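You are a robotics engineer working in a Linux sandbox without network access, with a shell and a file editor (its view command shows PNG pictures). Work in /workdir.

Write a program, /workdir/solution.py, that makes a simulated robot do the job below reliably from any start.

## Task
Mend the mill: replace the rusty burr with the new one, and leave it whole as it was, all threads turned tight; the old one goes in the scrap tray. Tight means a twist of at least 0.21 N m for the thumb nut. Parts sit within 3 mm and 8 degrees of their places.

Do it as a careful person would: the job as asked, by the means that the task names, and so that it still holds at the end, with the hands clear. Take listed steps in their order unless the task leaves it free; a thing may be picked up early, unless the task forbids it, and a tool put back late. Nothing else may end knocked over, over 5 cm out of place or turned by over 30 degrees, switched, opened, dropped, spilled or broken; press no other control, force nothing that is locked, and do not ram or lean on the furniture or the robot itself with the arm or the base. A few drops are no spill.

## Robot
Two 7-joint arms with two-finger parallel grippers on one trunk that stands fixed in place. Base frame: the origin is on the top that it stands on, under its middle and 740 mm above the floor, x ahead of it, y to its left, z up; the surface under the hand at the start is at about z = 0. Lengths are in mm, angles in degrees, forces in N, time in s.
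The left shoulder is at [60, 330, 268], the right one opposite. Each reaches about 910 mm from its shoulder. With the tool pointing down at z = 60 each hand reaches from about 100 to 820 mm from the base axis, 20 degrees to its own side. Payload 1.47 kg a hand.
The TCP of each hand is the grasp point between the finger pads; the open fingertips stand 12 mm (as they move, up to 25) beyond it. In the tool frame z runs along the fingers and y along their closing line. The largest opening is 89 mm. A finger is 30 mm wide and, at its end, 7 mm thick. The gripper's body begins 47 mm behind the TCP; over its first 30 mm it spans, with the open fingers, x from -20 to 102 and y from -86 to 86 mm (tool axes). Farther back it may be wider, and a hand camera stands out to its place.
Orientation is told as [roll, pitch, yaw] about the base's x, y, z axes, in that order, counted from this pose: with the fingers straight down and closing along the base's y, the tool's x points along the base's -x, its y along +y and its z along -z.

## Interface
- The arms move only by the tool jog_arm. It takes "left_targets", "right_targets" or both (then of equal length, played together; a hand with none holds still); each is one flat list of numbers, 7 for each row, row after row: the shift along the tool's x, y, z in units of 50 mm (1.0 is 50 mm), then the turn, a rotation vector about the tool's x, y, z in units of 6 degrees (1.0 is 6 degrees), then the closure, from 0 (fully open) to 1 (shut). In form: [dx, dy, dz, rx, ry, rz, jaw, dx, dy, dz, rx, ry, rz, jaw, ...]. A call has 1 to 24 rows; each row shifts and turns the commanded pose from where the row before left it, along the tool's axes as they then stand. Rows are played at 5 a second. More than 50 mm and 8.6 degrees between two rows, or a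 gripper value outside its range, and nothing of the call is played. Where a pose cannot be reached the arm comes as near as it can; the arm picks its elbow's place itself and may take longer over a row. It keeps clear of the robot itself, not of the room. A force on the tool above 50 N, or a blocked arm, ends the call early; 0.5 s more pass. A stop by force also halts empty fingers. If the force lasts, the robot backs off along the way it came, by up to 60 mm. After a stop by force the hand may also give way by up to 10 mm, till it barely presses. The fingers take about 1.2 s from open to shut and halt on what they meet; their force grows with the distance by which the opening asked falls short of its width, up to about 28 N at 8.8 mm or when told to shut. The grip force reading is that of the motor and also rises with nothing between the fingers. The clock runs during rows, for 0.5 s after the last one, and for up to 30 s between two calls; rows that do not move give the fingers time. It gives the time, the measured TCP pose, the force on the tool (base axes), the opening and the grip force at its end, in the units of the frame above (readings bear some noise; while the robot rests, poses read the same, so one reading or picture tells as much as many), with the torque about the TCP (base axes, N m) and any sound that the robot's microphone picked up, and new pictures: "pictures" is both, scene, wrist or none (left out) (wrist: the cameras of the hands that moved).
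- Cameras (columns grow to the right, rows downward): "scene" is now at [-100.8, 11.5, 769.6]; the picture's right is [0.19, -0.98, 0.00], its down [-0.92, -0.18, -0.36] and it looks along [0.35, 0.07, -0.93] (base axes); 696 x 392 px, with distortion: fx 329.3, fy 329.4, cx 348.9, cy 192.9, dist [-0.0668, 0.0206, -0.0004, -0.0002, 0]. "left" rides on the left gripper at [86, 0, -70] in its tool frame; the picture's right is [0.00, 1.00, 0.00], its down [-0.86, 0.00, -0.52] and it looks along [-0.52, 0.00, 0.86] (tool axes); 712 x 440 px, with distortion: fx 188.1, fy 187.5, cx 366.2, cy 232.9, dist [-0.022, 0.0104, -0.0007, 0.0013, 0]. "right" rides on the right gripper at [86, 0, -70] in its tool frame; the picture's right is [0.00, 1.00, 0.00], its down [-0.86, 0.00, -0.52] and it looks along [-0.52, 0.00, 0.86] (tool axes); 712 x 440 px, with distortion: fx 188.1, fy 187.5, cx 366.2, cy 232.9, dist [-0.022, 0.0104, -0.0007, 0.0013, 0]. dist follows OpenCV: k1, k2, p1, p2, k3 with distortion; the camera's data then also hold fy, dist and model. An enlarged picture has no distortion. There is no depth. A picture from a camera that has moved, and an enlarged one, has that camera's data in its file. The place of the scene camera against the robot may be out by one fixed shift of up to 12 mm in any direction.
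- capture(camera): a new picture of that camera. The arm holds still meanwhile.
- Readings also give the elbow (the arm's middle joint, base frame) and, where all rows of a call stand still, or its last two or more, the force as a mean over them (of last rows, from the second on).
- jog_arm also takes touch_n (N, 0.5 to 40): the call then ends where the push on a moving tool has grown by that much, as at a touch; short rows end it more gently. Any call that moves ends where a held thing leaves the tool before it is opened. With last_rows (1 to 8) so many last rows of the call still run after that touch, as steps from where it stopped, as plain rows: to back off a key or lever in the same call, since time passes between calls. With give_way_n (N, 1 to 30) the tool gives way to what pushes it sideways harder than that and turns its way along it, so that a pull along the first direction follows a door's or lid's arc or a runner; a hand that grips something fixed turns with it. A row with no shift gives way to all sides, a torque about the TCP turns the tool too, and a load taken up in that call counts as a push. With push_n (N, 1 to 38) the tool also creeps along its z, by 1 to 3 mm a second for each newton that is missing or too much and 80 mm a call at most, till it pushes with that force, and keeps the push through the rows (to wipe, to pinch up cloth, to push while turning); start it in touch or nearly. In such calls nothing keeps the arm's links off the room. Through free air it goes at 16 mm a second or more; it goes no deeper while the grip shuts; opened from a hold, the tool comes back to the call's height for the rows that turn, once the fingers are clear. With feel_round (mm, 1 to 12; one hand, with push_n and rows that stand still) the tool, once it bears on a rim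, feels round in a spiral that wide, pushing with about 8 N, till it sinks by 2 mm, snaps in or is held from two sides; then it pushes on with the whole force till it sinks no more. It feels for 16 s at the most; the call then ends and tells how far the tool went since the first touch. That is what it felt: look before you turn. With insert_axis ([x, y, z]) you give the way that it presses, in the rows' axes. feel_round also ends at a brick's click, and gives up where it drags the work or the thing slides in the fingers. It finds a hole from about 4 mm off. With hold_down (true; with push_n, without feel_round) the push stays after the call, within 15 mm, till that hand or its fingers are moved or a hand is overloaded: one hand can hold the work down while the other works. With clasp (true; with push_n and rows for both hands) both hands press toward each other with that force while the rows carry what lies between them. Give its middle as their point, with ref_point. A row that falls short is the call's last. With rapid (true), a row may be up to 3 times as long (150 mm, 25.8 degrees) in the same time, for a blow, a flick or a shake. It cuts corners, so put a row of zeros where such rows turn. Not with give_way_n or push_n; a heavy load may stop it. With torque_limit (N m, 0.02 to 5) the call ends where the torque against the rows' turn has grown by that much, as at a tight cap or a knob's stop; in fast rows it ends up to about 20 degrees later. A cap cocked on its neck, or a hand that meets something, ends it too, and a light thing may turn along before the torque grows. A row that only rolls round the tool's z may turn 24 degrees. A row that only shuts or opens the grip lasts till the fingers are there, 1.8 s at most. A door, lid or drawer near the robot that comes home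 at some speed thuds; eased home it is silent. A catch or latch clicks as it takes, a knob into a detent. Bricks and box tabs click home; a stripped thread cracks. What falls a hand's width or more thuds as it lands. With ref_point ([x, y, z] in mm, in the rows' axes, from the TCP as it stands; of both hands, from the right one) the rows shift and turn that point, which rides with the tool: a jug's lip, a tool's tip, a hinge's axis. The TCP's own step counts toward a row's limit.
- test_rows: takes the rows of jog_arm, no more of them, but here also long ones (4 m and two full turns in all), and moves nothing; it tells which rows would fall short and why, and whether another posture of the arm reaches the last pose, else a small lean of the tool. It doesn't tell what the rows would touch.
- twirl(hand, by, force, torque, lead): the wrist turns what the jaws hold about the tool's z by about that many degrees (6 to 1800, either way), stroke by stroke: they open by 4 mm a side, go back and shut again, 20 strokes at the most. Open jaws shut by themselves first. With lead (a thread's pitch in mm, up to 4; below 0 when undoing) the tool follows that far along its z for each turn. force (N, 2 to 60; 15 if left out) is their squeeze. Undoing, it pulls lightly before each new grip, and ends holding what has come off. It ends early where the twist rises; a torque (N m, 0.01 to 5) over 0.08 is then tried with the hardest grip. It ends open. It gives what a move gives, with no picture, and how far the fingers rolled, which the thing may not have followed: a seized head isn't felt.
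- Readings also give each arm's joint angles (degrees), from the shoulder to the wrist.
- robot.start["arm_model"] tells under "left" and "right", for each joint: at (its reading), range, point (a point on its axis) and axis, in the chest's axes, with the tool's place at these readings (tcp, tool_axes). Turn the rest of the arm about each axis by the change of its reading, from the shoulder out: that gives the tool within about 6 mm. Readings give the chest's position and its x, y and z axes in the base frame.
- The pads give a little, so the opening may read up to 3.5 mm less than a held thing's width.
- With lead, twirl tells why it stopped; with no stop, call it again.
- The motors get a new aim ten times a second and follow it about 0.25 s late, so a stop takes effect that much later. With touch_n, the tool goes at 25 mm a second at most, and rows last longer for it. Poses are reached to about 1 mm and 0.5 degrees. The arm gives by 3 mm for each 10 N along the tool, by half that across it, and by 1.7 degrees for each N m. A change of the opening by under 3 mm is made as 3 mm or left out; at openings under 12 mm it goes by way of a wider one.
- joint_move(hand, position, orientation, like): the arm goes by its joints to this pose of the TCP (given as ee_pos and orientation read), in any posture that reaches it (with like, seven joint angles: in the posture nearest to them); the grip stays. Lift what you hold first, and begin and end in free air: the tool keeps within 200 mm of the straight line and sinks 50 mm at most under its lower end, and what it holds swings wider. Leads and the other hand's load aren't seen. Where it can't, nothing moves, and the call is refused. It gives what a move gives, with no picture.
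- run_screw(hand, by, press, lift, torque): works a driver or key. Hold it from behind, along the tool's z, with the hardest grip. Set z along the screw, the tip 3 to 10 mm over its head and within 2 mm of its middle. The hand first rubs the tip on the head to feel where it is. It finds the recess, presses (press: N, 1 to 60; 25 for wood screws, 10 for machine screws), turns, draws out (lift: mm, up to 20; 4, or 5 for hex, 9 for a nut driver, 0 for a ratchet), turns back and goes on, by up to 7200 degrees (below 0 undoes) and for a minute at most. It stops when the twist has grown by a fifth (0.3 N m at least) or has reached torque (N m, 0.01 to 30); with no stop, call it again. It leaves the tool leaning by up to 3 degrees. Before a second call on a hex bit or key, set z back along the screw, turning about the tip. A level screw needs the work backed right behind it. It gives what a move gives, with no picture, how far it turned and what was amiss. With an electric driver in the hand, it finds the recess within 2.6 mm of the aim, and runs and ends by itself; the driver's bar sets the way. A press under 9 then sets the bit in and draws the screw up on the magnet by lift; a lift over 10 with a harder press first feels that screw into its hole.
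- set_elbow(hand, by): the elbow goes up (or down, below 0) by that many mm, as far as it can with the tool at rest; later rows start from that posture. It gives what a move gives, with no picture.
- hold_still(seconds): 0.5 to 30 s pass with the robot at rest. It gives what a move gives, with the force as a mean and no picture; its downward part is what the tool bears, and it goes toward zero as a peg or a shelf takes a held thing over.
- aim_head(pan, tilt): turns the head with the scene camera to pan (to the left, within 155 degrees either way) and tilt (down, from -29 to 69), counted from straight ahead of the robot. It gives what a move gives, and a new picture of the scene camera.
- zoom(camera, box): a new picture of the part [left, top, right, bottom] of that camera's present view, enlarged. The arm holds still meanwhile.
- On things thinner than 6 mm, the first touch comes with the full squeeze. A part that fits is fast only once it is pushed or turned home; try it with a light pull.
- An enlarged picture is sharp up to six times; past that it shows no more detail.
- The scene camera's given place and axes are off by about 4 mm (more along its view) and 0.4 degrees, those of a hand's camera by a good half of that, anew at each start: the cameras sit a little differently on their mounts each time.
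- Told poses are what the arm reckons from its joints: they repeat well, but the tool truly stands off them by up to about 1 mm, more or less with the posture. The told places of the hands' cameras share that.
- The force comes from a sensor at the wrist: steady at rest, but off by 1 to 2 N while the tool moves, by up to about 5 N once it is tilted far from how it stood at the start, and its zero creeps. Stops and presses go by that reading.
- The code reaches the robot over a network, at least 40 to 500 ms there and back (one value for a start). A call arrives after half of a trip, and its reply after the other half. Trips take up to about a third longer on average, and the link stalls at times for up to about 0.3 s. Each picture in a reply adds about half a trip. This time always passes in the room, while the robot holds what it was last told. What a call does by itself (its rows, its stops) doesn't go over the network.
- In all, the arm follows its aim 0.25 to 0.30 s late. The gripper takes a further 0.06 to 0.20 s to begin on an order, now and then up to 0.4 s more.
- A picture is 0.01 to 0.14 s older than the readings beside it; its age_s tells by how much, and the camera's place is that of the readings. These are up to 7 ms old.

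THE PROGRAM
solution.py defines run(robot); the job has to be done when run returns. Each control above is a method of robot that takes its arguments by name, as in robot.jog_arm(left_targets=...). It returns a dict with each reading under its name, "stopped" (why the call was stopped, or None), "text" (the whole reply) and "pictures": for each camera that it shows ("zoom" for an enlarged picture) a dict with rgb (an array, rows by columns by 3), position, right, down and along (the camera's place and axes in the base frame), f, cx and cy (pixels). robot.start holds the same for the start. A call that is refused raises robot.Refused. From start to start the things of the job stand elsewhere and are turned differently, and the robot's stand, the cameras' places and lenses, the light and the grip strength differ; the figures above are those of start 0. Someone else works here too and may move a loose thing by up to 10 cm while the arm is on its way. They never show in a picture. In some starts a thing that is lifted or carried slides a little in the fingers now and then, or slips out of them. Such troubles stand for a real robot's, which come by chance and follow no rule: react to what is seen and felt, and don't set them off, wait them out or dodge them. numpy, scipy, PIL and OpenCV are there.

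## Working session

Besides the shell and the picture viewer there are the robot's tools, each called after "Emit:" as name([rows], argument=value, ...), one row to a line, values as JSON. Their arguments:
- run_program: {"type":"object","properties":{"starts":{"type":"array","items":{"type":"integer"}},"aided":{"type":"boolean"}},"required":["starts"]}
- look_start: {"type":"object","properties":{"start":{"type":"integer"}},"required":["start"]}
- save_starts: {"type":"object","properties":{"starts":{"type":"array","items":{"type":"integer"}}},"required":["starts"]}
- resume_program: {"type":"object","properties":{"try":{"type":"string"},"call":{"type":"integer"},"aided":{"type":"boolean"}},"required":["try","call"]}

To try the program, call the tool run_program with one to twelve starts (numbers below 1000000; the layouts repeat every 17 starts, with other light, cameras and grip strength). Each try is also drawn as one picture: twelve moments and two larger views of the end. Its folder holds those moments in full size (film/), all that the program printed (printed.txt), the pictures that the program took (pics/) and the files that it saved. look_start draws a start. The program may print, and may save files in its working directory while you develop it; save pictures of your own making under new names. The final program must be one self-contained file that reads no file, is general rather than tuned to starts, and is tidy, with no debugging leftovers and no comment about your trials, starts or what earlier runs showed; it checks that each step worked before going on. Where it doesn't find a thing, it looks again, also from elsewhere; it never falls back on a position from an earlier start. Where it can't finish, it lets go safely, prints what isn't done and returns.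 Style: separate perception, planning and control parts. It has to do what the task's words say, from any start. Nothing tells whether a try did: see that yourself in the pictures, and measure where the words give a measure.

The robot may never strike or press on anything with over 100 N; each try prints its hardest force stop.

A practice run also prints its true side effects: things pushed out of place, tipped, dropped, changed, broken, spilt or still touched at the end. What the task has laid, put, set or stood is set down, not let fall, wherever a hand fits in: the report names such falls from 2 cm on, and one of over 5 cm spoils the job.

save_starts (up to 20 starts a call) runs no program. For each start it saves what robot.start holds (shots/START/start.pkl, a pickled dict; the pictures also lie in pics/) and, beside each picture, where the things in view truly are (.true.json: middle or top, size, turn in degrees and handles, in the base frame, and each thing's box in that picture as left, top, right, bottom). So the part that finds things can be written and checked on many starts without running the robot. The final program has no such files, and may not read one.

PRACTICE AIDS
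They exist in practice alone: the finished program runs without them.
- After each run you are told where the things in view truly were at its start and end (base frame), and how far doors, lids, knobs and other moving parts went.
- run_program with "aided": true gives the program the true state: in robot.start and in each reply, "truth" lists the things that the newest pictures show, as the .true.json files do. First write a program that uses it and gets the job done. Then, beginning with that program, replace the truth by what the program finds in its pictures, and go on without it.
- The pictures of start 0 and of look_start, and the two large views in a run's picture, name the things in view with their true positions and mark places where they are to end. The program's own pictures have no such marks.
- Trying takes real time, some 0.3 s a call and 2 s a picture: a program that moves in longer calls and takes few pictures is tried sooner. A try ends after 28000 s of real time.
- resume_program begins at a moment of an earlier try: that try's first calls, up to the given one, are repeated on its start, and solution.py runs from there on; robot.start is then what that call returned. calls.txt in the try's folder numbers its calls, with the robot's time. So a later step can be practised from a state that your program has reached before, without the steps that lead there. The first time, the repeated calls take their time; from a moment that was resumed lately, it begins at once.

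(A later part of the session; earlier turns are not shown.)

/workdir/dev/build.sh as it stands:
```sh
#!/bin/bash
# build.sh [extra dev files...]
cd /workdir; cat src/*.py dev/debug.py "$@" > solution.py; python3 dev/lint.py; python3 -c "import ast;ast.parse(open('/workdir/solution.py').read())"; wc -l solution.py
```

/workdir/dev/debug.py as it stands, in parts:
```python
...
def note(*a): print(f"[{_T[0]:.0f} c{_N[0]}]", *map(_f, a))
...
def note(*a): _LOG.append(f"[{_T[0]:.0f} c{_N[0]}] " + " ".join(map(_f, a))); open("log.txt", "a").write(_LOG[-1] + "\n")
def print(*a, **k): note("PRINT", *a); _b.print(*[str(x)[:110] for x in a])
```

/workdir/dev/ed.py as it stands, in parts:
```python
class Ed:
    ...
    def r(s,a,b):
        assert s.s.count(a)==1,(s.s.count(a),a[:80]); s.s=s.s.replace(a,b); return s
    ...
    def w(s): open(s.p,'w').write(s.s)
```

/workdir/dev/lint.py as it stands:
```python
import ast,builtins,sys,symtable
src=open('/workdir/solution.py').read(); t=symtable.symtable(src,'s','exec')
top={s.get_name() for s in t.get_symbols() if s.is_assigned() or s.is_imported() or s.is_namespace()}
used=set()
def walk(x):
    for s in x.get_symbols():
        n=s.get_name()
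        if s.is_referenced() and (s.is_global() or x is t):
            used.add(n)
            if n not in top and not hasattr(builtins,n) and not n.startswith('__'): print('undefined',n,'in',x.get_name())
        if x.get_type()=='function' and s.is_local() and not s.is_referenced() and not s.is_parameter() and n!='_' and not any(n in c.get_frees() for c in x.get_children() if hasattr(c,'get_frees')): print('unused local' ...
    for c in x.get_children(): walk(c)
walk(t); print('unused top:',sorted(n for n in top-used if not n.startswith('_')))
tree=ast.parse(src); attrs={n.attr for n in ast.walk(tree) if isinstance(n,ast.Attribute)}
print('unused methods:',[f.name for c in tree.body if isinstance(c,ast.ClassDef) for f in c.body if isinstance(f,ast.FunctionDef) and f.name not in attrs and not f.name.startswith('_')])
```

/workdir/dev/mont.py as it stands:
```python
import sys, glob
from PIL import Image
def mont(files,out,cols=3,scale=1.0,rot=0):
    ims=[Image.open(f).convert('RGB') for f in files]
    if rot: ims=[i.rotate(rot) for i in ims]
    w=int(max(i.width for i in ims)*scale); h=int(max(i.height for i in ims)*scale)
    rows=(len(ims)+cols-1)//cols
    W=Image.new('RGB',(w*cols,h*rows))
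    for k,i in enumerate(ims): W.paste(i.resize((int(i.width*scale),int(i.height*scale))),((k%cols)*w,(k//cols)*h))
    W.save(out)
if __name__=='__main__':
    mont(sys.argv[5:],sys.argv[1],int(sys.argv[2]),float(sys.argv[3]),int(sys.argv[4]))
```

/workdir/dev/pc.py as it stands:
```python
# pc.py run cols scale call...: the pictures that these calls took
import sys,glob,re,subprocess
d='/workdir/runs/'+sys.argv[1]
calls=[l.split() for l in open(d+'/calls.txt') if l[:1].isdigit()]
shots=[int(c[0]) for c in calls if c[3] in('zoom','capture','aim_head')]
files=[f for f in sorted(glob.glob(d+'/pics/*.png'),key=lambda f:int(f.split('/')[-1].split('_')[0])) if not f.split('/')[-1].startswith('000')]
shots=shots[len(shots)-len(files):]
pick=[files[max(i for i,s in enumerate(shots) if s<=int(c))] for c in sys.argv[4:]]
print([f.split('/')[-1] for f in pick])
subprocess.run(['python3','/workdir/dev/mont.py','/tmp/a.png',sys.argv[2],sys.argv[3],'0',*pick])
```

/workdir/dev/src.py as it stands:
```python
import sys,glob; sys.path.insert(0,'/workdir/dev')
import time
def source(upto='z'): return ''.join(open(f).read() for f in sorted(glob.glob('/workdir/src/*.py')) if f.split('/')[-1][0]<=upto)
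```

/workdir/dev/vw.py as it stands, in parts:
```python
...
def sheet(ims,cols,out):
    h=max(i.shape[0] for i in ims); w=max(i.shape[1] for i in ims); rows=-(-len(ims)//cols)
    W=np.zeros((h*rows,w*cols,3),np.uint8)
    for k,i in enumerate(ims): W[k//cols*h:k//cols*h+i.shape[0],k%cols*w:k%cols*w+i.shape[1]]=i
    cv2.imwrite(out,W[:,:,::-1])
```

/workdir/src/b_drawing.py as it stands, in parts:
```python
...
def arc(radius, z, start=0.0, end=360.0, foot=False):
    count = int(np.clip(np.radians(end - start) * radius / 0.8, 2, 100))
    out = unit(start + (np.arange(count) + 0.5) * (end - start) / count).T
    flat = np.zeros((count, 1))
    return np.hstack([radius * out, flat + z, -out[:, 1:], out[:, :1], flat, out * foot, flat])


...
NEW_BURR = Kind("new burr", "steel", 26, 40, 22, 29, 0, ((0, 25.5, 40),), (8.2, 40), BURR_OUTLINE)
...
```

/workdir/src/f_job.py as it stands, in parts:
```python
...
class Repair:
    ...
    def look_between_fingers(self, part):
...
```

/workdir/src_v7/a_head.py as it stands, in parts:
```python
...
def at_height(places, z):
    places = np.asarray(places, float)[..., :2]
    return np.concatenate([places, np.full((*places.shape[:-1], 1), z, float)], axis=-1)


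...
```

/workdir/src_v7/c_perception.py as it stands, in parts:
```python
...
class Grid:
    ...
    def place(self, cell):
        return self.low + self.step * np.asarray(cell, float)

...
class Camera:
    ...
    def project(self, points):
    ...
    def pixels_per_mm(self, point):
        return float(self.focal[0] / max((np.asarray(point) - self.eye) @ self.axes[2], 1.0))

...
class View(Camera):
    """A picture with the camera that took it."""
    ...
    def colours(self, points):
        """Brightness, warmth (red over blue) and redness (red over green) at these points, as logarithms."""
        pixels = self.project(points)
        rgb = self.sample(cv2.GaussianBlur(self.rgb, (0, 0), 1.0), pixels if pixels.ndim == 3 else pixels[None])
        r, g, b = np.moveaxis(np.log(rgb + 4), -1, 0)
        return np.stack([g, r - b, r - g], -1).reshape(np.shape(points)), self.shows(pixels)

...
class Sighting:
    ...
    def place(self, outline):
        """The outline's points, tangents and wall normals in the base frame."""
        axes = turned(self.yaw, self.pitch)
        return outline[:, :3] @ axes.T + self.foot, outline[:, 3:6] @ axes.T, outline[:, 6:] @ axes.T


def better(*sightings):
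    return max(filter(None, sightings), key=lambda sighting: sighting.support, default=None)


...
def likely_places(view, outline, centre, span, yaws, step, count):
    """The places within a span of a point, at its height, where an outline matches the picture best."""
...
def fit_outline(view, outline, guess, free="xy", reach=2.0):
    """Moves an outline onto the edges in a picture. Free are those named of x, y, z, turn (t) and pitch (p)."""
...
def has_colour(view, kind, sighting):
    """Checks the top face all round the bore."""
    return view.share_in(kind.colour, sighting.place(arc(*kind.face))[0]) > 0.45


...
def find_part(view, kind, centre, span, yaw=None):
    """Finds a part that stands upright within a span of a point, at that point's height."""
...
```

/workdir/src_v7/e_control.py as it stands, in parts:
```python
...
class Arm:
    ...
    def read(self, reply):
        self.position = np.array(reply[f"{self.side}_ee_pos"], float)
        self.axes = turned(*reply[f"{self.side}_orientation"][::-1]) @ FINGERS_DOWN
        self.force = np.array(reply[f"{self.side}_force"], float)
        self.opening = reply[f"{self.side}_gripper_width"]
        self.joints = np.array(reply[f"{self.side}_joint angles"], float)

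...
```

```bash
cd /workdir; for d in runs/054_*; do grep -h "fastened" $d/log.txt | awk '{printf "%s ", $NF}'; done; echo; sed -n '/next: put on the new burr/,/next: put on the bush/p' runs/054_start154/log.txt | grep -v " way " | cut -c1-170; echo; grep -B8 -A3 "fell short" runs/054_start158/log.txt | cut -c1-250
```

```text
-0.32 -1.35 -0.05 -1.13 -1.53 -1.74 -1.70 -1.40 -1.37 -0.11 -1.91 -0.95 
[353 c224] == next: put on the new burr
[368 c235] spot new burr ([145.   199.46   0.  ] [-9.76 -0.67  0.  ] 0.00 0.71 None)
[380 c241] between new burr None
[380 c241] PRINT Setback: the fingers are not round the new burr
[390 c248] spot new burr ([145.24 199.69   0.  ] [0.24 0.23 0.  ] 0.00 0.84 None)
[399 c254] between new burr None
[399 c254] PRINT Setback: the fingers are not round the new burr
[424 c274] adrift new burr [150.74 209.69  38.  ]
[441 c281] PRINT Setback: the fingers did not meet the new burr
[474 c303] adrift new burr [151.74 212.19  34.  ]
[474 c304]   test: right hand would fall short: row 7, 8, 9, 10 (row 7: the arm would meet the other arm; short by 10.0 mm and 5.0 degrees; no clear posture reaches the 
[494 c313]   STOP stopped in row 5 (right hand): the held thing left the tool; the commanded pose is now the measured one
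[494 c313] PRINT Setback: stopped in row 5 (right hand): the held thing left the tool; the commanded pose is now the measured one
[510 c324] spot new burr ([155.21 206.99   0.  ] [  3.47  -5.2  -34.  ] 0.00 0.56 None)
[510 c325]   test: right hand would fall short: row 9, 10, 11, 12 (row 9: the arm would meet the other arm; short by 12.0 mm and 2.0 degrees; no clear posture reaches th
[516 c329] spot new burr ([153.89 206.53   0.  ] [-1.31 -0.46  0.  ] 0.00 0.73 None)
[516 c330]   test: right hand would fall short: row 14, 15, 16, 17 (row 14: the arm would meet the other arm; short by 8.0 mm and 6.0 degrees; no clear posture reaches t
[524 c336] between new burr None
[524 c336] PRINT Setback: the fingers are not round the new burr
[551 c355] adrift new burr [156.39 215.03  34.  ]
[551 c356]   test: right hand would fall short: row 9, 10, 11, 12 (row 9: the arm would meet the other arm; short by 17.0 mm and 3.0 degrees; no clear posture reaches th
[572 c365] lift new burr [-0.08 -0.25 46.7 ] 180.00
[576 c368] set down new burr [119.91 179.76  46.7  143.3 ] True 14.20
[576 c368] PRINT Setback: the new burr did not come to stand
[583 c371]   STOP stopped in row 23 (right hand): the held thing left the tool; the commanded pose is now the measured one
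[583 c371] PRINT Setback: stopped in row 23 (right hand): the held thing left the tool; the commanded pose is now the measured one
[585 c372] lost new burr [212.08 -98.19  31.3 ]
[600 c383] spot new burr ([ 208.59 -115.46    0.  ] [ -3.49 -17.27 -31.3 ] 0.00 0.64 None)
[606 c387] spot new burr None
[608 c389] spot new burr ([ 211.13 -114.54    0.  ] [2.54 0.92 0.  ] 0.00 0.55 None)
[616 c395] between new burr None
[616 c395] PRINT Setback: the fingers are not round the new burr
[626 c402] spot new burr ([245.76 -67.05   0.  ] [34.63 47.5   0.  ] 0.00 0.79 None)
[636 c407] spot new burr ([246.27 -68.22   0.  ] [ 0.51 -1.17  0.  ] 0.00 0.89 None)
[645 c413] between new burr ([-0.54  0.43 -0.  ] 77.70 1.00)
[648 c416] between new burr ([ 0.03 -1.25  0.01] 77.70 0.97)
[648 c416] lift new burr [-0.49  0.04 54.  ] 60.00
[659 c420] over new burr [0.05 0.42]
[666 c422] seat new burr [ 66. -21.   6. 166.   4.  35.  84.] [ 0.15  0.12 -0.2 ] [-0.8 -0.4 -1.6]
[667 c423] == next: put on the bush

[641 c373] between thumb nut ([0.   0.08 0.  ] 126.69 0.79)
[641 c373] lift thumb nut [-0.55 -0.05 29.9 ] 52.79
[645 c375] way thumb nut True 11 20.11 [  19.  -70.    8.  174.    8.   76. -123.]
[647 c376] over thumb nut [ 0.06 -0.42]
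[650 c378] seat thumb nut [  20.  -70.    9.  176.    9.   73. -123.] [ 0.06 -0.32  0.4 ] [0.2 0.  1.3]
[659 c384] twist 240.00 False 1920.00 27.90 [-0.8 -3.9  4.3]
[670 c389] twist 240.00 False 1680.00 27.90 [ 0.6 -1.2  0.7]
[673 c391]   !! (right hand out of reach, approached as far as the arm can: row 3 (row 3: the arm would meet the robot's body; short by 0.0 mm and 4.0 degrees))
[673 c391] PRINT Setback: the right arm fell short of its aim
[674 c393]   test: right hand would fall short: row 1 (row 1: the arm would meet the robot's body; short by 31.0 mm and 0.0 degrees; another posture of the arm reaches t
[682 c397] way thumb nut False 6 18.00 [ 26. -70.   2. 171.   2.  78.   4.]
[693 c404] twist 240.00 False 1440.00 28.90 [ 0.4 -4.3  2.5]
```

```bash
cd /workdir; grep -n "" runs/054_start155/log.txt | sed -n '/left the tool/,$p' | grep -v " way \|twist" | cut -d: -f2- | cut -c1-150 | head -70
```

```text
[194 c121]   STOP stopped in row 5 (left hand): the held thing left the tool; the commanded pose is now the measured one
[194 c121] PRINT Setback: stopped in row 5 (left hand): the held thing left the tool; the commanded pose is now the measured one
[196 c122] lost thumb nut [ 257.62 -113.54  124.3 ]
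[212 c134] on spindle thumb nut None
[214 c136] spot thumb nut None
[225 c142] on spindle thumb nut None
[227 c144] spot thumb nut None
[242 c151] on spindle thumb nut None
[244 c153] spot thumb nut None
[244 c153] adrift thumb nut [232.47 -65.19  70.  ]
[257 c160] touched [-0.07 -0.31 14.5 ] [-0.3  0.5  1. ]
[261 c162] PRINT Setback: the fingers did not meet the thumb nut
[275 c173] spot thumb nut None
[275 c173] PRINT Setback: the camera does not show the thumb nut
[282 c178] on spindle thumb nut None
[292 c185] on spindle thumb nut None
[308 c194] on spindle thumb nut None
[309 c196] adrift thumb nut [231.97 -65.69  70.  ]
[328 c204] touched [ 0.43  0.49 37.7 ] [-0.5  0.5  0.9]
[328 c204] PRINT Setback: the fingers touched something over the thumb nut
[359 c223] adrift thumb nut [232.97 -66.19  70.  ]
[379 c231] touched [ 0.03 -0.41 14.8 ] [-0.9  0.8  1.3]
[382 c233] PRINT Setback: the fingers did not meet the thumb nut
[420 c254] adrift thumb nut [232.47 -68.19  74.  ]
[430 c261] touched [ 0.23  0.69 33.  ] [-0.3  0.9  1.8]
[430 c261] PRINT Setback: the fingers touched something over the thumb nut
[471 c286] adrift thumb nut [231.97 -65.69  70.  ]
[485 c293] touched [ 0.33  0.29 27.3 ] [-0.3  0.8  0.9]
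[485 c293] PRINT Setback: the fingers touched something over the thumb nut
[526 c321] spot thumb nut None
[526 c322] spot thumb nut None
[526 c323] spot thumb nut None
[526 c324] spot thumb nut None
[526 c325] spot thumb nut None
[526 c326] spot thumb nut None
[526 c327] spot thumb nut None
[542 c330] spot thumb nut None
[548 c335] spot thumb nut None
[554 c340] spot thumb nut None
[561 c345] spot thumb nut None
[572 c351] spot thumb nut None
[579 c356] spot thumb nut None
[586 c361] spot thumb nut None
[593 c366] spot thumb nut None
[593 c366] PRINT Setback: the thumb nut is nowhere to be had
[612 c377] lift crank [ 0.94 -0.21 27.1 ] -180.00
[625 c383] set down crank [ 319.4  -199.25   27.1   116.14] True -2.00
[627 c384] == next: lay the notched collar aside
[640 c392] lift notched collar [ 0.77  0.79 26.79] -150.00
[651 c398] set down notched collar [ 220.56 -239.05   26.79  105.69] True 0.41
[653 c399] == next: lay the hopper aside
[667 c408] lift hopper [-0.12  0.   61.9 ] -180.00
[679 c413] set down hopper [159.99  79.89  61.9   81.81] True 0.30
[681 c414] == next: lay the thumb nut aside
[688 c420] on spindle thumb nut None
[690 c422] spot thumb nut ([328.57 -65.09   0.  ] [ 96.6   0.6 -70. ] 0.00 0.90 1)
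[696 c426] spot thumb nut ([328.97 -64.69   0.  ] [0.4 0.4 0. ] 0.00 0.92 1)
[711 c432] lift thumb nut [ 5.12 -0.62 28.05] 0.00
[714 c434]   STOP stopped in row 5 (left hand): the held thing left the tool; the commanded pose is now the measured one
[714 c434] PRINT Setback: stopped in row 5 (left hand): the held thing left the tool; the commanded pose is now the measured one
[716 c435] lost thumb nut [328.96 -63.88  46.76]
[729 c444] spot thumb nut ([316.58 -66.66   0.  ] [-12.38  -2.78 -46.76] 342.00 0.86 0)
[735 c450] spot thumb nut ([316.38 -66.26   0.  ] [-0.2  0.4  0. ] 344.00 0.88 0)
[751 c458] lift thumb nut [ 9.34 -0.06 27.7 ] -180.00
[760 c462] set down thumb nut [234.07 172.79  27.7  230.19] True -0.20
[772 c470] spot thumb nut ([239.86 179.16   0.  ] [-0.2 -0.8  0. ] 52.00 0.92 0)
[789 c477] lift thumb nut [-2.65  0.16 29.8 ] 0.00
[814 c486] tipped [-25.3  39.4   9.9 114.3 -27.5  92.8 173. ] [299.  500.2  24. ] 25 [-0.2  0.2  0.8]
[832 c498] spot thumb nut ([289.16 501.77   0.  ] [15.95 -3.04  0.  ] 0.00 0.86 None)
[832 c498] == next: lay the thumb nut aside
```

```bash
cd /workdir; python3 dev/pc.py 054_start154 3 0.6 235 241 254 336 395 413
```

```text
['273_zoom.png', '280_zoom.png', '294_zoom.png', '381_zoom.png', '443_zoom.png', '462_zoom.png']
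```

View /tmp/a.png

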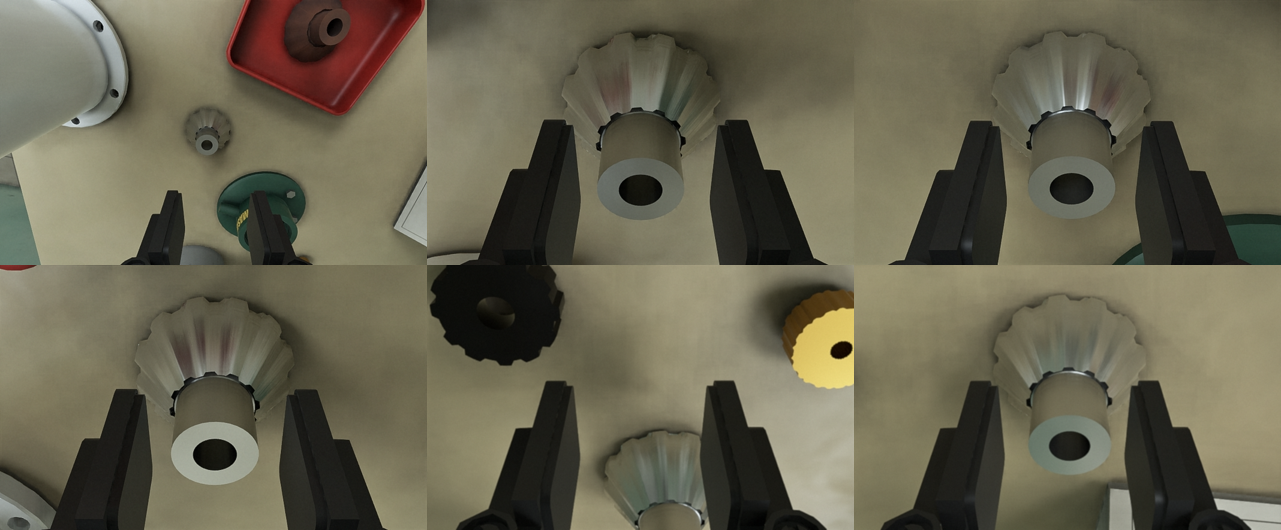

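```bash
cd /workdir/dev; cat src.py vw.py | head -40; cat > /tmp/t.py <<'EOF'
import sys; sys.path.insert(0,'/workdir/dev')
exec(open('/workdir/dev/src.py').read()) if False else None
import glob, json
code=''.join(open(f).read() for f in sorted(glob.glob('/workdir/src/*.py')))
exec(code); note=lambda *a: None
from PIL import Image
def load(p):
    j=json.load(open(p.replace('.png','.json'))); j['rgb']=np.array(Image.open(p).convert('RGB')); return View(j)
np.set_printoptions(precision=2,suppress=True)
for n,c in (('273',(145,199.5)),('280',(145,199.5)),('294',(145.2,199.7)),('381',(153.9,206.5)),('462',(246.3,-68.2))):
    v=load(f'/workdir/runs/054_start154/pics/{n}_zoom.png')
    k=NEW_BURR
    g=likely_places(v,k.outline,at_height(c,0),4,[0.],0.7,6)
    fits=[fit_outline(v,k.outline,x,"xy") for x in g]
    b=better(*fits)
    col=v.colours(b.place(arc(*k.face))[0])[0]
    print(n,b.foot,round(b.support,2),has_colour(v,k,b),'table',v.table_colour,'face',np.median(col,0)-v.table_colour)
EOF
python3 /tmp/t.py
```

```text
import sys,glob; sys.path.insert(0,'/workdir/dev')
import time
def source(upto='z'): return ''.join(open(f).read() for f in sorted(glob.glob('/workdir/src/*.py')) if f.split('/')[-1][0]<=upto)
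import numpy as np, cv2, json, glob
def load(f):
    d=json.load(open(f.replace('.png','.json')))
    d={k:(np.array(v,float) if isinstance(v,list) else v) for k,v in d.items()}
    d['rgb']=cv2.imread(f)[:,:,::-1].copy(); return d
def proj(c,P):
    d=np.asarray(P,float)-c['position']; w=d@c['along']
    x=d@c['right']/w; y=d@c['down']/w
    if 'dist' in c:
        k1,k2,p1,p2,k3=c['dist']; r2=x*x+y*y; g=1+k1*r2+k2*r2*r2+k3*r2**3
        x,y=x*g+2*p1*x*y+p2*(r2+2*x*x), y*g+p1*(r2+2*y*y)+2*p2*x*y
    return np.stack([c['f']*x+c['cx'],c.get('fy',c['f'])*y+c['cy']],-1)
def rect(c,xy,z,half,n=640,gamma=0.6,grid=5):
    t=(np.arange(n)-(n-1)/2)*2*half/n
    X,Y=np.meshgrid(xy[0]+t,xy[1]-t)
    uv=proj(c,np.stack([X,Y,np.full_like(X,z)],-1)).astype(np.float32)
    im=cv2.remap(c['rgb'],uv[...,0],uv[...,1],cv2.INTER_CUBIC)
    im=(255*(im/255.)**gamma).astype(np.uint8)
    for k in range(-int(half//grid),int(half//grid)+1):
        u=int(round((n-1)/2+k*grid*n/2/half)); L=14 if k%2==0 else 7
        cv2.line(im,(u,0),(u,L),(255,0,0)); cv2.line(im,(0,u),(L,u),(255,0,0))
        for j in range(-int(half//grid),int(half//grid)+1):
            v=int(round((n-1)/2+j*grid*n/2/half)); cv2.circle(im,(u,v),1 if (k or j) else 3,(0,255,255),-1)
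    return im
def sheet(ims,cols,out):
    h=max(i.shape[0] for i in ims); w=max(i.shape[1] for i in ims); rows=-(-len(ims)//cols)
    W=np.zeros((h*rows,w*cols,3),np.uint8)
    for k,i in enumerate(ims): W[k//cols*h:k//cols*h+i.shape[0],k%cols*w:k%cols*w+i.shape[1]]=i
    cv2.imwrite(out,W[:,:,::-1])
273 [146.27 200.16   0.  ] 0.68 True table [4.86 0.28 0.04] face [-0.22 -0.2  -0.07]
280 [144.04 201.77   0.  ] 0.42 True table [4.73 0.25 0.03] face [-0.04 -0.19 -0.07]
294 [145.78 197.28   0.  ] 0.36 True table [4.7  0.29 0.04] face [ 0.06 -0.21 -0.07]
381 [152.83 207.2    0.  ] 0.38 True table [4.71 0.28 0.04] face [ 0.42 -0.22 -0.07]
462 [247.64 -68.05   0.  ] 1.0 True table [4.84 0.29 0.04] face [ 0.06 -0.27 -0.13]
```

```bash
cd /workdir/dev; cat > /tmp/t0.py <<'EOF'
import sys; sys.path.insert(0,'/workdir/dev')
import glob, json
code=''.join(open(f).read() for f in sorted(glob.glob('/workdir/src/*.py')))
exec(code); note=lambda *a: None
from PIL import Image
def load(p):
    j=json.load(open(p.replace('.png','.json'))); j['rgb']=np.array(Image.open(p).convert('RGB')); return View(j)
np.set_printoptions(precision=2,suppress=True)
def overlay(v,pts,col=(255,0,0),im=None):
    im=v.rgb.astype(np.uint8).copy() if im is None else im
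    for u in v.project(pts): cv2.circle(im,tuple(int(round(x*16)) for x in u),8,col,-1,shift=4)
    return im
EOF
cp /tmp/t0.py t0.py; cat > /tmp/t.py <<'EOF'
exec(open('/workdir/dev/t0.py').read())
from vw import sheet
ims=[]
for n,c in (('280',(145,199.5)),('294',(145.2,199.7)),('381',(153.9,206.5)),('462',(246.3,-68.2))):
    v=load(f'/workdir/runs/054_start154/pics/{n}_zoom.png')
    k=NEW_BURR
    g=likely_places(v,k.outline,at_height(c,0),4,[0.],0.7,6)
    b=better(*[fit_outline(v,k.outline,x,"xy") for x in g])
    z=better(*[fit_outline(v,k.outline,x,"xyz") for x in g])
    print(n,v.eye,b.foot,round(b.support,2),z.foot,round(z.support,2),v.pixels_per_mm(b.foot+(0,0,40)))
    ims.append(overlay(v,b.place(k.outline)[0])[170:420,230:490])
sheet([cv2.resize(i,None,fx=1.3,fy=1.3) for i in ims],4,'/tmp/a.png')
EOF
python3 /tmp/t.py
```

```text
280 [220.4 156.2 125. ] [144.04 201.77   0.  ] 0.42 [148.81 198.09   6.03] 0.99 6.146151470724793
294 [188.4 274.2 124.7] [145.78 197.28   0.  ] 0.36 [148.14 202.84   6.32] 0.98 6.148139277555993
381 [240.4 206.7 125. ] [152.83 207.2    0.  ] 0.38 [158.78 206.44   6.13] 1.0 6.182828341616106
462 [164.  -42.  124.4] [247.64 -68.05   0.  ] 1.0 [248.15 -68.21  -0.53] 1.0 6.315089059406776
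```

View /tmp/a.png

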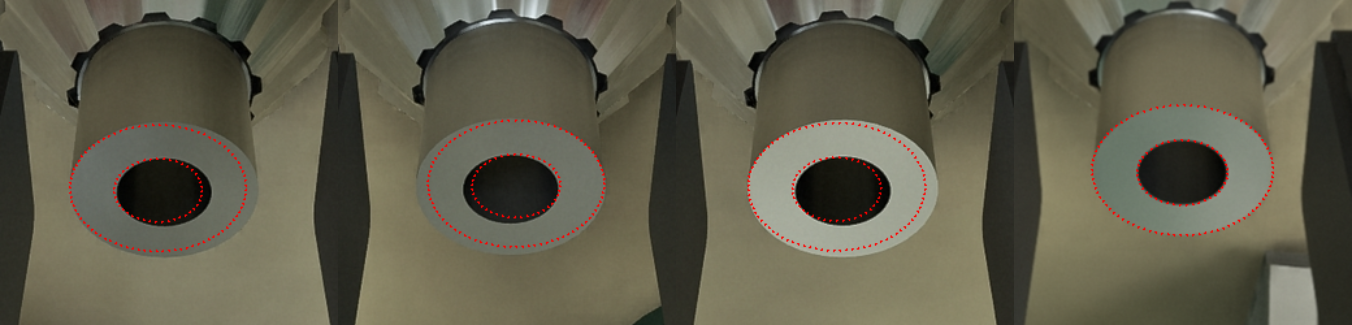

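```bash
cd /workdir; cat > /tmp/t.py <<'EOF'
import glob,re,numpy as np
np.set_printoptions(precision=2,suppress=True)
S=[]
for f in sorted(glob.glob('/workdir/runs/0[345]*/log.txt')):
    sh=[np.array(re.findall(r'\[([^\]]*)\]',l)[2].split(),float) for l in open(f) if '] mill ' in l]
    if len(sh)>=2: S.append(sum(sh))
S=np.array(S); A=np.array([[0,1,0],[-.86,0,-.52],[-.52,0,.86]])
L=S@A.T; print(len(S),'mean',L.mean(0),'sd',L.std(0),'max',np.abs(L).max(0)); print(np.sort(L[:,2]))
EOF
python3 /tmp/t.py; grep -h "tray" runs/05[34]*/log.txt | grep -v "next\|PRINT\|survey" | awk '{print $NF}' | tr -d ')' | sort -n | head -20 | tr '\n' ' '; echo; grep -h "between" runs/05[34]*/log.txt | awk '{print $NF}' | tr -d ')' | sort -n | head -30 | tr '\n' ' '
```

```text
95 mean [-0.    0.12 -0.09] sd [1.4  1.59 2.7 ] max [3.03 4.15 8.57]
[-8.57 -6.47 -5.82 -5.04 -4.54 -4.34 -4.12 -3.48 -3.4  -3.38 -3.28 -3.19
 -3.14 -3.08 -2.97 -2.76 -2.75 -2.6  -2.59 -2.54 -2.4  -2.35 -2.27 -1.91
 -1.88 -1.88 -1.77 -1.76 -1.6  -1.54 -1.53 -1.48 -1.48 -1.33 -1.23 -0.96
 -0.84 -0.7  -0.51 -0.38  0.12  0.16  0.2   0.23  0.25  0.3   0.32  0.33
  0.51  0.61  0.62  0.63  0.78  0.81  0.88  0.91  0.93  0.94  0.95  0.95
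  0.97  0.98  1.07  1.1   1.11  1.12  1.15  1.16  1.17  1.32  1.37  1.42
  1.44  1.5   1.9   2.1   2.72  2.74  2.75  2.78  2.84  2.86  3.    3.05
  3.07  3.08  3.09  3.1   3.14  3.38  4.06  4.14  4.32  6.01  6.54]
0.67 0.68 0.68 0.68 0.68 0.69 0.69 0.70 0.70 0.71 0.71 0.71 0.71 0.72 0.72 0.72 0.72 0.73 0.73 0.73 
None None None None None None None None 0.56 0.56 0.58 0.58 0.66 0.68 0.69 0.70 0.71 0.71 0.71 0.73 0.73 0.73 0.74 0.74 0.74 0.75 0.75 0.75 0.75 0.75 
```

```bash
cd /workdir/dev; cat > /tmp/e.py <<'EOF'
from ed import Ed
Ed('d_planning.py').r('CRANK_LEAD = 4.2 ', 'CRANK_LEAD = 3.2 ').w()
e = Ed('c_perception.py')
e.r('''    def without(self, discs):
''', '''    def advanced(self, by):
        """The same picture, as if the camera had stood so much farther along its view."""
        view = copy(self)
        view.eye = self.eye + by * self.axes[2]
        return view

    def without(self, discs):
''').w()
e = Ed('f_job.py')
e.r('''    def look_between_fingers(self, part):
        kind = part.kind
''', '''    def look_between_fingers(self, part):
        """Only the worker's camera has been measured. The other's place is least sure along its view, so several are tried."""
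        kind, shifts = part.kind, (0,) if self.arm is self.worker else (0, -4, 4, -8, 8)
''')
e.r('''        found = find_part(view, kind, at_height(self.arm.position, part.foot[2]), 3, part.yaw)
''', '''        centre = at_height(self.arm.position, part.foot[2])
        found = better(*(find_part(view.advanced(shift), kind, centre, 3, part.yaw) for shift in shifts))
''').w()
EOF
PYTHONPATH=. python3 /tmp/e.py; cat > /tmp/t.py <<'EOF'
exec(open('/workdir/dev/t0.py').read())
for n,c in (('280',(145,199.5)),('294',(145.2,199.7)),('381',(153.9,206.5)),('462',(246.3,-68.2))):
    v=load(f'/workdir/runs/054_start154/pics/{n}_zoom.png')
    print(n,[(lambda f: f and (f.foot[:2].round(1).tolist(),round(f.support,2)))(find_part(v.advanced(s),NEW_BURR,at_height(c,0),3,0)) for s in (0,-4,4,-8,8)])
EOF
python3 /tmp/t.py; cd ..; cat dev/h_set.py; cat dev/lg2.sh
```

```text
280 [None, None, ([144.9, 200.5], 0.74), None, ([145.9, 199.7], 0.99)]
294 [None, None, ([145.9, 198.6], 0.59), None, ([146.3, 199.7], 0.99)]
381 [None, None, ([154.1, 206.5], 0.7), None, ([155.3, 206.4], 1.0)]
462 [([247.6, -68.1], 1.0), ([248.9, -68.4], 0.69), ([246.1, -68.1], 0.56), None, None]
P_DROP, MAX_DROPS, ONLY, NEAR = 0.5, 2, (NUT, COLLAR), (15, 40)
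#!/bin/bash
# lg2.sh run [n]: the log from the first drop on, tersely
sed -n '/CHAOS\|left the tool/,$p' /workdir/runs/$1/log.txt | grep -v "twist\|between\|==\|over \(thumb\|crank\|notched\|hopper\|bush\|new\|rusty\)\|bridge\|Setback: chaos\|None$\|\] way \|test:\|no route" | sed 's/Sighting(foot=array//; s/np.float64//g; s/  */ /g' | cut -c1-${3:-150} | head -${2:-25}
```

```bash
cd /workdir; echo 'P_DROP, MAX_DROPS, SALT = 0.11, 4, 7' > dev/h_set.py; cat >> dev/h_set.py <<'EOF'
def print(*a, **k):
    note("PRINT", *a)
    if a[0] != "Setback:": _b.print(*[str(x)[:110] for x in a])
EOF
dev/build.sh dev/h_chaos.py dev/h_set.py | grep -v unused
```

```text
2097 solution.py
```

Emit:
run_program(starts=[160,161,162,163,164,165,166,167,168,169], aided=true)

```text
start 160: the program ran to its end; ended at 1123 s after 599 calls; force stops 0; side effects: none; picture: runs/055_start160/film.png
truly, at the start (base frame, mm): new burr middle [223.0, -23.0, 20.0], turned -86.0 degrees; brass bush middle [262.0, -200.0, 74.0], turned -90.0 degrees; brass hopper middle [262.0, -200.0, 68.0], turned -90.0 degrees; notched collar middle [262.0, -200.0, 96.0], turned -90.0 degrees; mill crank middle [262.0, -245.0, 121.0], turned -90.0 degrees; thumb nut middle [262.0, -200.0, 118.0], turned -90.0 degrees; rusty burr middle [262.0, -200.0, 46.0], turned -90.0 degrees; scrap tray top [159.0, 150.0, 4.0], turned -92.0 degrees; leaflet middle [561.0, -136.0, 133.0], turned -108.0 degrees; scrap tray middle [159.0, 150.0, 13.0], turned -92.0 degrees
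truly, at the end (base frame, mm): new burr middle [262.0, -199.0, 46.0], turned -117.0 degrees; brass hopper middle [262.0, -200.0, 68.0], turned -89.0 degrees; notched collar middle [262.0, -200.0, 96.0], turned -151.0 degrees; mill crank middle [261.0, -245.0, 121.0], turned -92.0 degrees; thumb nut middle [262.0, -200.0, 118.0], turned 110.0 degrees; rusty burr middle [162.0, 156.0, 24.0], turned -23.0 degrees; scrap tray top [159.0, 150.0, 4.0], turned -92.0 degrees; scrap tray middle [159.0, 150.0, 13.0], turned -92.0 degrees
The mill is mended.

start 161: the simulator could not run this start; take another

start 162: the program ran to its end; ended at 1601 s after 1066 calls; force stops 0; side effects: none; picture: runs/055_start162/film.png
truly, at the start (base frame, mm): new burr middle [249.0, 35.0, 20.0], turned 65.0 degrees; brass bush middle [212.0, -300.0, 74.0], turned -90.0 degrees; brass hopper middle [212.0, -300.0, 68.0], turned -90.0 degrees; notched collar middle [212.0, -300.0, 96.0], turned -90.0 degrees; mill crank middle [212.0, -345.0, 121.0], turned -90.0 degrees; thumb nut middle [212.0, -300.0, 118.0], turned -90.0 degrees; rusty burr middle [212.0, -300.0, 46.0], turned -90.0 degrees; scrap tray top [135.0, -113.0, 4.0], turned 147.0 degrees; leaflet middle [493.0, -260.0, 133.0], turned -100.0 degrees
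truly, at the end (base frame, mm): new burr middle [272.0, -181.0, 66.0], turned 40.0 degrees; brass bush middle [399.0, -581.0, 8.0], turned -157.0 degrees; brass hopper middle [299.0, -181.0, 24.0], turned -28.0 degrees; notched collar middle [301.0, -81.0, 5.0], turned -45.0 degrees; mill crank middle [175.0, -564.0, 21.0], turned -175.0 degrees; thumb nut middle [298.0, -560.0, 8.0], turned 60.0 degrees; rusty burr middle [138.0, -113.0, 24.0], turned -90.0 degrees; scrap tray top [135.0, -113.0, 4.0], turned 147.0 degrees; leaflet middle [499.0, -258.0, 133.0], turned -99.0 degrees
Not done: put on the new burr; put on the bush; put on the hopper; put on the notched collar; put on the crank

start 163: the program ran to its end; ended at 950 s after 640 calls; force stops 0; side effects: none; picture: runs/055_start163/film.png
truly, at the start (base frame, mm): new burr middle [278.0, -192.0, 20.0], turned -179.0 degrees; brass bush middle [262.0, -350.0, 74.0], turned -90.0 degrees; brass hopper middle [262.0, -350.0, 68.0], turned -90.0 degrees; notched collar middle [262.0, -350.0, 96.0], turned -90.0 degrees; mill crank middle [262.0, -395.0, 121.0], turned -90.0 degrees; thumb nut middle [262.0, -350.0, 118.0], turned -90.0 degrees; rusty burr middle [262.0, -350.0, 46.0], turned -90.0 degrees; scrap tray top [160.0, 25.0, 4.0], turned -179.0 degrees; leaflet middle [529.0, -116.0, 133.0], turned -102.0 degrees; scrap tray middle [160.0, 25.0, 13.0], turned -179.0 degrees
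truly, at the end (base frame, mm): 
Not done: put on the notched collar; put on the crank; screw the thumb nut tight; check the tray

start 164: the program ran to its end; ended at 847 s after 543 calls; force stops 0; side effects: none; picture: runs/055_start164/film.png
truly, at the start (base frame, mm): new burr middle [269.0, 389.0, 20.0], turned 144.0 degrees; brass bush middle [150.0, 62.0, 74.0], turned -135.0 degrees; brass hopper middle [150.0, 62.0, 68.0], turned -135.0 degrees; notched collar middle [150.0, 62.0, 96.0], turned -135.0 degrees; mill crank middle [118.0, 30.0, 121.0], turned -135.0 degrees; thumb nut middle [150.0, 62.0, 118.0], turned -135.0 degrees; rusty burr middle [150.0, 62.0, 46.0], turned -135.0 degrees; scrap tray top [250.0, 183.0, 4.0], turned -55.0 degrees; leaflet middle [500.0, 63.0, 133.0], turned -125.0 degrees; scrap tray middle [250.0, 183.0, 13.0], turned -55.0 degrees
truly, at the end (base frame, mm): new burr middle [151.0, 62.0, 46.0], turned -172.0 degrees; brass bush middle [150.0, 62.0, 74.0], turned -143.0 degrees; brass hopper middle [150.0, 62.0, 68.0], turned -134.0 degrees; notched collar middle [150.0, 62.0, 96.0], turned -136.0 degrees; mill crank middle [118.0, 31.0, 121.0], turned -137.0 degrees; thumb nut middle [150.0, 62.0, 118.0], turned -83.0 degrees; rusty burr middle [250.0, 180.0, 24.0], turned -91.0 degrees; scrap tray top [250.0, 183.0, 4.0], turned -55.0 degrees; scrap tray middle [250.0, 183.0, 13.0], turned -55.0 degrees; leaflet middle [500.0, 63.0, 133.0], turned -125.0 degrees
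The mill is mended.

start 165: the program ran to its end; ended at 902 s after 569 calls; force stops 0; side effects: none; picture: runs/055_start165/film.png
truly, at the start (base frame, mm): new burr middle [200.0, -107.0, 20.0], turned 157.0 degrees; brass hopper middle [262.0, -250.0, 68.0], turned -90.0 degrees; notched collar middle [262.0, -250.0, 96.0], turned -90.0 degrees; mill crank middle [262.0, -295.0, 121.0], turned -90.0 degrees; thumb nut middle [262.0, -250.0, 118.0], turned -90.0 degrees; rusty burr middle [262.0, -250.0, 46.0], turned -90.0 degrees; scrap tray top [209.0, 107.0, 4.0], turned -62.0 degrees; leaflet middle [597.0, -163.0, 133.0], turned -91.0 degrees; scrap tray middle [209.0, 107.0, 13.0], turned -62.0 degrees
truly, at the end (base frame, mm): new burr middle [262.0, -250.0, 46.0], turned 127.0 degrees; brass hopper middle [262.0, -250.0, 68.0], turned -90.0 degrees; notched collar middle [262.0, -250.0, 96.0], turned -91.0 degrees; mill crank middle [261.0, -295.0, 121.0], turned -92.0 degrees; thumb nut middle [262.0, -250.0, 118.0], turned 122.0 degrees; rusty burr middle [218.0, 106.0, 24.0], turned -52.0 degrees; scrap tray top [209.0, 107.0, 4.0], turned -62.0 degrees; scrap tray middle [209.0, 107.0, 13.0], turned -62.0 degrees
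The mill is mended.

start 166: the program ran to its end; ended at 1512 s after 929 calls; force stops 0; side effects: none; picture: runs/055_start166/film.png
truly, at the start (base frame, mm): new burr middle [229.0, 327.0, 20.0], turned -177.0 degrees; brass hopper middle [150.0, 62.0, 68.0], turned -135.0 degrees; notched collar middle [150.0, 62.0, 96.0], turned -135.0 degrees; mill crank middle [118.0, 30.0, 121.0], turned -135.0 degrees; thumb nut middle [150.0, 62.0, 118.0], turned -135.0 degrees; rusty burr middle [150.0, 62.0, 46.0], turned -135.0 degrees; scrap tray top [306.0, 227.0, 4.0], turned -117.0 degrees; leaflet middle [521.0, 35.0, 133.0], turned -126.0 degrees; scrap tray middle [306.0, 227.0, 13.0], turned -117.0 degrees
truly, at the end (base frame, mm): new burr middle [150.0, 62.0, 46.0], turned -125.0 degrees; brass bush middle [150.0, 62.0, 74.0], turned -140.0 degrees; brass hopper middle [150.0, 63.0, 68.0], turned -131.0 degrees; notched collar middle [150.0, 62.0, 96.0], turned -166.0 degrees; mill crank middle [117.0, 31.0, 121.0], turned -137.0 degrees; thumb nut middle [150.0, 62.0, 118.0], turned -65.0 degrees; rusty burr middle [311.0, 235.0, 24.0], turned -91.0 degrees; scrap tray top [306.0, 227.0, 4.0], turned -117.0 degrees; scrap tray middle [306.0, 227.0, 13.0], turned -117.0 degrees; leaflet middle [521.0, 35.0, 133.0], turned -126.0 degrees
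The mill is mended.

start 167: the program ran to its end; ended at 770 s after 482 calls; force stops 0; side effects: none; picture: runs/055_start167/film.png
truly, at the start (base frame, mm): new burr middle [110.0, -7.0, 20.0], turned -101.0 degrees; brass bush middle [262.0, -250.0, 74.0], turned -90.0 degrees; brass hopper middle [262.0, -250.0, 68.0], turned -90.0 degrees; notched collar middle [262.0, -250.0, 96.0], turned -90.0 degrees; mill crank middle [262.0, -295.0, 121.0], turned -90.0 degrees; thumb nut middle [262.0, -250.0, 118.0], turned -90.0 degrees; rusty burr middle [262.0, -250.0, 46.0], turned -90.0 degrees; scrap tray top [189.0, 155.0, 4.0], turned -124.0 degrees; leaflet middle [493.0, 1.0, 133.0], turned -78.0 degrees; scrap tray middle [189.0, 155.0, 13.0], turned -124.0 degrees
truly, at the end (base frame, mm): new burr middle [261.0, -250.0, 46.0], turned -95.0 degrees; brass hopper middle [262.0, -250.0, 68.0], turned -90.0 degrees; notched collar middle [262.0, -250.0, 96.0], turned -91.0 degrees; mill crank middle [261.0, -295.0, 121.0], turned -92.0 degrees; thumb nut middle [262.0, -250.0, 118.0], turned 110.0 degrees; rusty burr middle [194.0, 147.0, 24.0], turned -42.0 degrees; scrap tray top [189.0, 155.0, 4.0], turned -124.0 degrees; scrap tray middle [189.0, 155.0, 13.0], turned -124.0 degrees; leaflet middle [493.0, 1.0, 133.0], turned -78.0 degrees
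The mill is mended.

start 168: the program ran to its end; ended at 2039 s after 1178 calls; force stops 0; side effects: none; picture: runs/055_start168/film.png
truly, at the start (base frame, mm): new burr middle [167.0, 118.0, 20.0], turned 39.0 degrees; brass bush middle [212.0, -200.0, 74.0], turned -90.0 degrees; brass hopper middle [212.0, -200.0, 68.0], turned -90.0 degrees; notched collar middle [212.0, -200.0, 96.0], turned -90.0 degrees; mill crank middle [212.0, -245.0, 121.0], turned -90.0 degrees; thumb nut middle [212.0, -200.0, 118.0], turned -90.0 degrees; rusty burr middle [212.0, -200.0, 46.0], turned -90.0 degrees; scrap tray top [140.0, -18.0, 4.0], turned -22.0 degrees; leaflet middle [501.0, 38.0, 133.0], turned -76.0 degrees; scrap tray middle [140.0, -18.0, 13.0], turned -22.0 degrees
truly, at the end (base frame, mm): new burr middle [168.0, 57.0, 18.0], turned 78.0 degrees; brass bush middle [359.0, -460.0, 8.0], turned -143.0 degrees; brass hopper middle [299.0, -80.0, 24.0], turned -44.0 degrees; notched collar middle [420.0, -359.0, 5.0], turned -125.0 degrees; mill crank middle [313.0, -396.0, 21.0], turned -126.0 degrees; thumb nut middle [360.0, -280.0, 8.0], turned 87.0 degrees; rusty burr middle [158.0, -33.0, 24.0], turned -119.0 degrees; scrap tray top [131.0, -16.0, 4.0], turned -21.0 degrees
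Not done: put on the new burr; put on the bush; put on the hopper; put on the notched collar; put on the crank

start 169: the program ran to its end; ended at 1184 s after 604 calls; force stops 0; side effects: none; picture: runs/055_start169/film.png
truly, at the start (base frame, mm): new burr middle [266.0, -172.0, 20.0], turned 16.0 degrees; brass bush middle [212.0, -300.0, 74.0], turned -90.0 degrees; brass hopper middle [212.0, -300.0, 68.0], turned -90.0 degrees; notched collar middle [212.0, -300.0, 96.0], turned -90.0 degrees; mill crank middle [212.0, -345.0, 121.0], turned -90.0 degrees; thumb nut middle [212.0, -300.0, 118.0], turned -90.0 degrees; rusty burr middle [212.0, -300.0, 46.0], turned -90.0 degrees; scrap tray top [188.0, 94.0, 4.0], turned -89.0 degrees; leaflet middle [492.0, -125.0, 133.0], turned -98.0 degrees; scrap tray middle [188.0, 94.0, 13.0], turned -89.0 degrees
truly, at the end (base frame, mm): new burr middle [213.0, -300.0, 46.0], turned 110.0 degrees; brass bush middle [212.0, -301.0, 74.0], turned -90.0 degrees; brass hopper middle [212.0, -300.0, 68.0], turned -90.0 degrees; notched collar middle [212.0, -300.0, 96.0], turned -90.0 degrees; mill crank middle [211.0, -345.0, 121.0], turned -92.0 degrees; thumb nut middle [212.0, -300.0, 118.0], turned -158.0 degrees; rusty burr middle [187.0, 89.0, 24.0], turned -30.0 degrees; scrap tray top [188.0, 94.0, 4.0], turned -89.0 degrees; scrap tray middle [188.0, 94.0, 13.0], turned -89.0 degrees
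The mill is mended.
```

```bash
cd /workdir; for d in runs/055_*; do echo "$d: $(grep -h 'CHAOS\|STOP.*left the tool' $d/log.txt 2>/dev/null | sed 's/.*CHAOS \(.*\) from.*true \(.*\)/\1 \2;/; s/.*STOP.*/nat;/; s/\.00//g' | tr '\n' ' ')"; done; ls runs/055_start161 2>/dev/null; echo; grep -n "CHAOS new" runs/055_start162/log.txt | head -2;  sed -n '/CHAOS new/,$p' runs/055_start162/log.txt | grep -v "twist\|==\|None$\|\] way \|test:\|no route" | cut -c1-170 | head -50
```

```text
runs/055_start160: nat; bush ((257 -90 8) -60 0); hopper ((310 -309 24) -121 0); hopper ((310 -309 24) -121 0); hopper ((313 -305 39) -136 68); 
runs/055_start162: thumb nut ((322 -167 8) 157 180); nat; thumb nut ((304 -470 15) 46 90); nat; nat; new burr ((212 -301 46) 11 0); new burr ((272 -181 66) 40 4); 
runs/055_start163: thumb nut ((380 -439 8) 25 0); bush ((317 -460 9) -35 90); bush ((332 -437 8) -71 0); notched collar ((358 -327 5) 86 180); 
runs/055_start164: notched collar ((150 62 96) -134 0); hopper ((372 249 24) -75 0); bush ((150 62 74) -146 0); 
runs/055_start165: thumb nut ((364 -155 8) 118 0); bush ((386 -464 8) -108 0); bush ((323 -357 9) 122 90); 
runs/055_start166: bush ((259 78 8) -66 0); nat; new burr ((227 329 20) 168 0); new burr ((236 319 20) 175 0); nat; hopper ((437 360 24) -56 0); nat; nat; 
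runs/055_start167: rusty burr ((208 -69 20) -44 0); new burr ((117 -7 20) -98 0); 
runs/055_start168: new burr ((215 -43 17) 116 112); new burr ((168 57 18) 78 111); 
runs/055_start169: thumb nut ((334 -478 8) 19 180); crank ((268 -457 21) -138 0); notched collar ((211 -300 96) -88 0); bush ((212 -300 74) -90 0); 

102:[648 c384] CHAOS new burr from [ 213. -300.   37.] opening 9.90 true ((212.00 -301.00 46.00) 11.00 0)
109:[690 c411] CHAOS new burr from [ 276. -119.   57.] opening 0.00 true ((272.00 -181.00 66.00) 40.00 4)
[648 c384] CHAOS new burr from [ 213. -300.   37.] opening 9.90 true ((212.00 -301.00 46.00) 11.00 0)
[648 c384] PRINT Setback: chaos: the held thing left the tool
[650 c385] lost new burr [ 216.37 -269.98   36.8 ]
[661 c395] on spindle new burr (25.59 -59.70 0.00 0.46)
[671 c401] lift new burr [-0.51 -0.31 53.4 ] -120.00
[690 c411] CHAOS new burr from [ 276. -119.   57.] opening 0.00 true ((272.00 -181.00 66.00) 40.00 4)
[690 c411] PRINT Setback: chaos: the held thing left the tool
[692 c412] lost new burr [ 266.09 -147.49   57.  ]
[778 c479] PRINT Setback: the new burr is nowhere to be had
[873 c544] PRINT Setback: the new burr is nowhere to be had
[965 c609] PRINT Setback: the new burr is nowhere to be had
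[1057 c674] PRINT Setback: the new burr is nowhere to be had
[1148 c739] PRINT Setback: the new burr is nowhere to be had
[1238 c804] PRINT Setback: the new burr is nowhere to be had
[1326 c869] PRINT Setback: the new burr is nowhere to be had
[1420 c934] PRINT Setback: the new burr is nowhere to be had
[1508 c999] PRINT Setback: the new burr is nowhere to be had
[1598 c1064] PRINT Setback: the new burr is nowhere to be had
[1601 c1066] PRINT Not done: put on the new burr; put on the bush; put on the hopper; put on the notched collar; put on the crank; screw the thumb nut tight; check the tr
```

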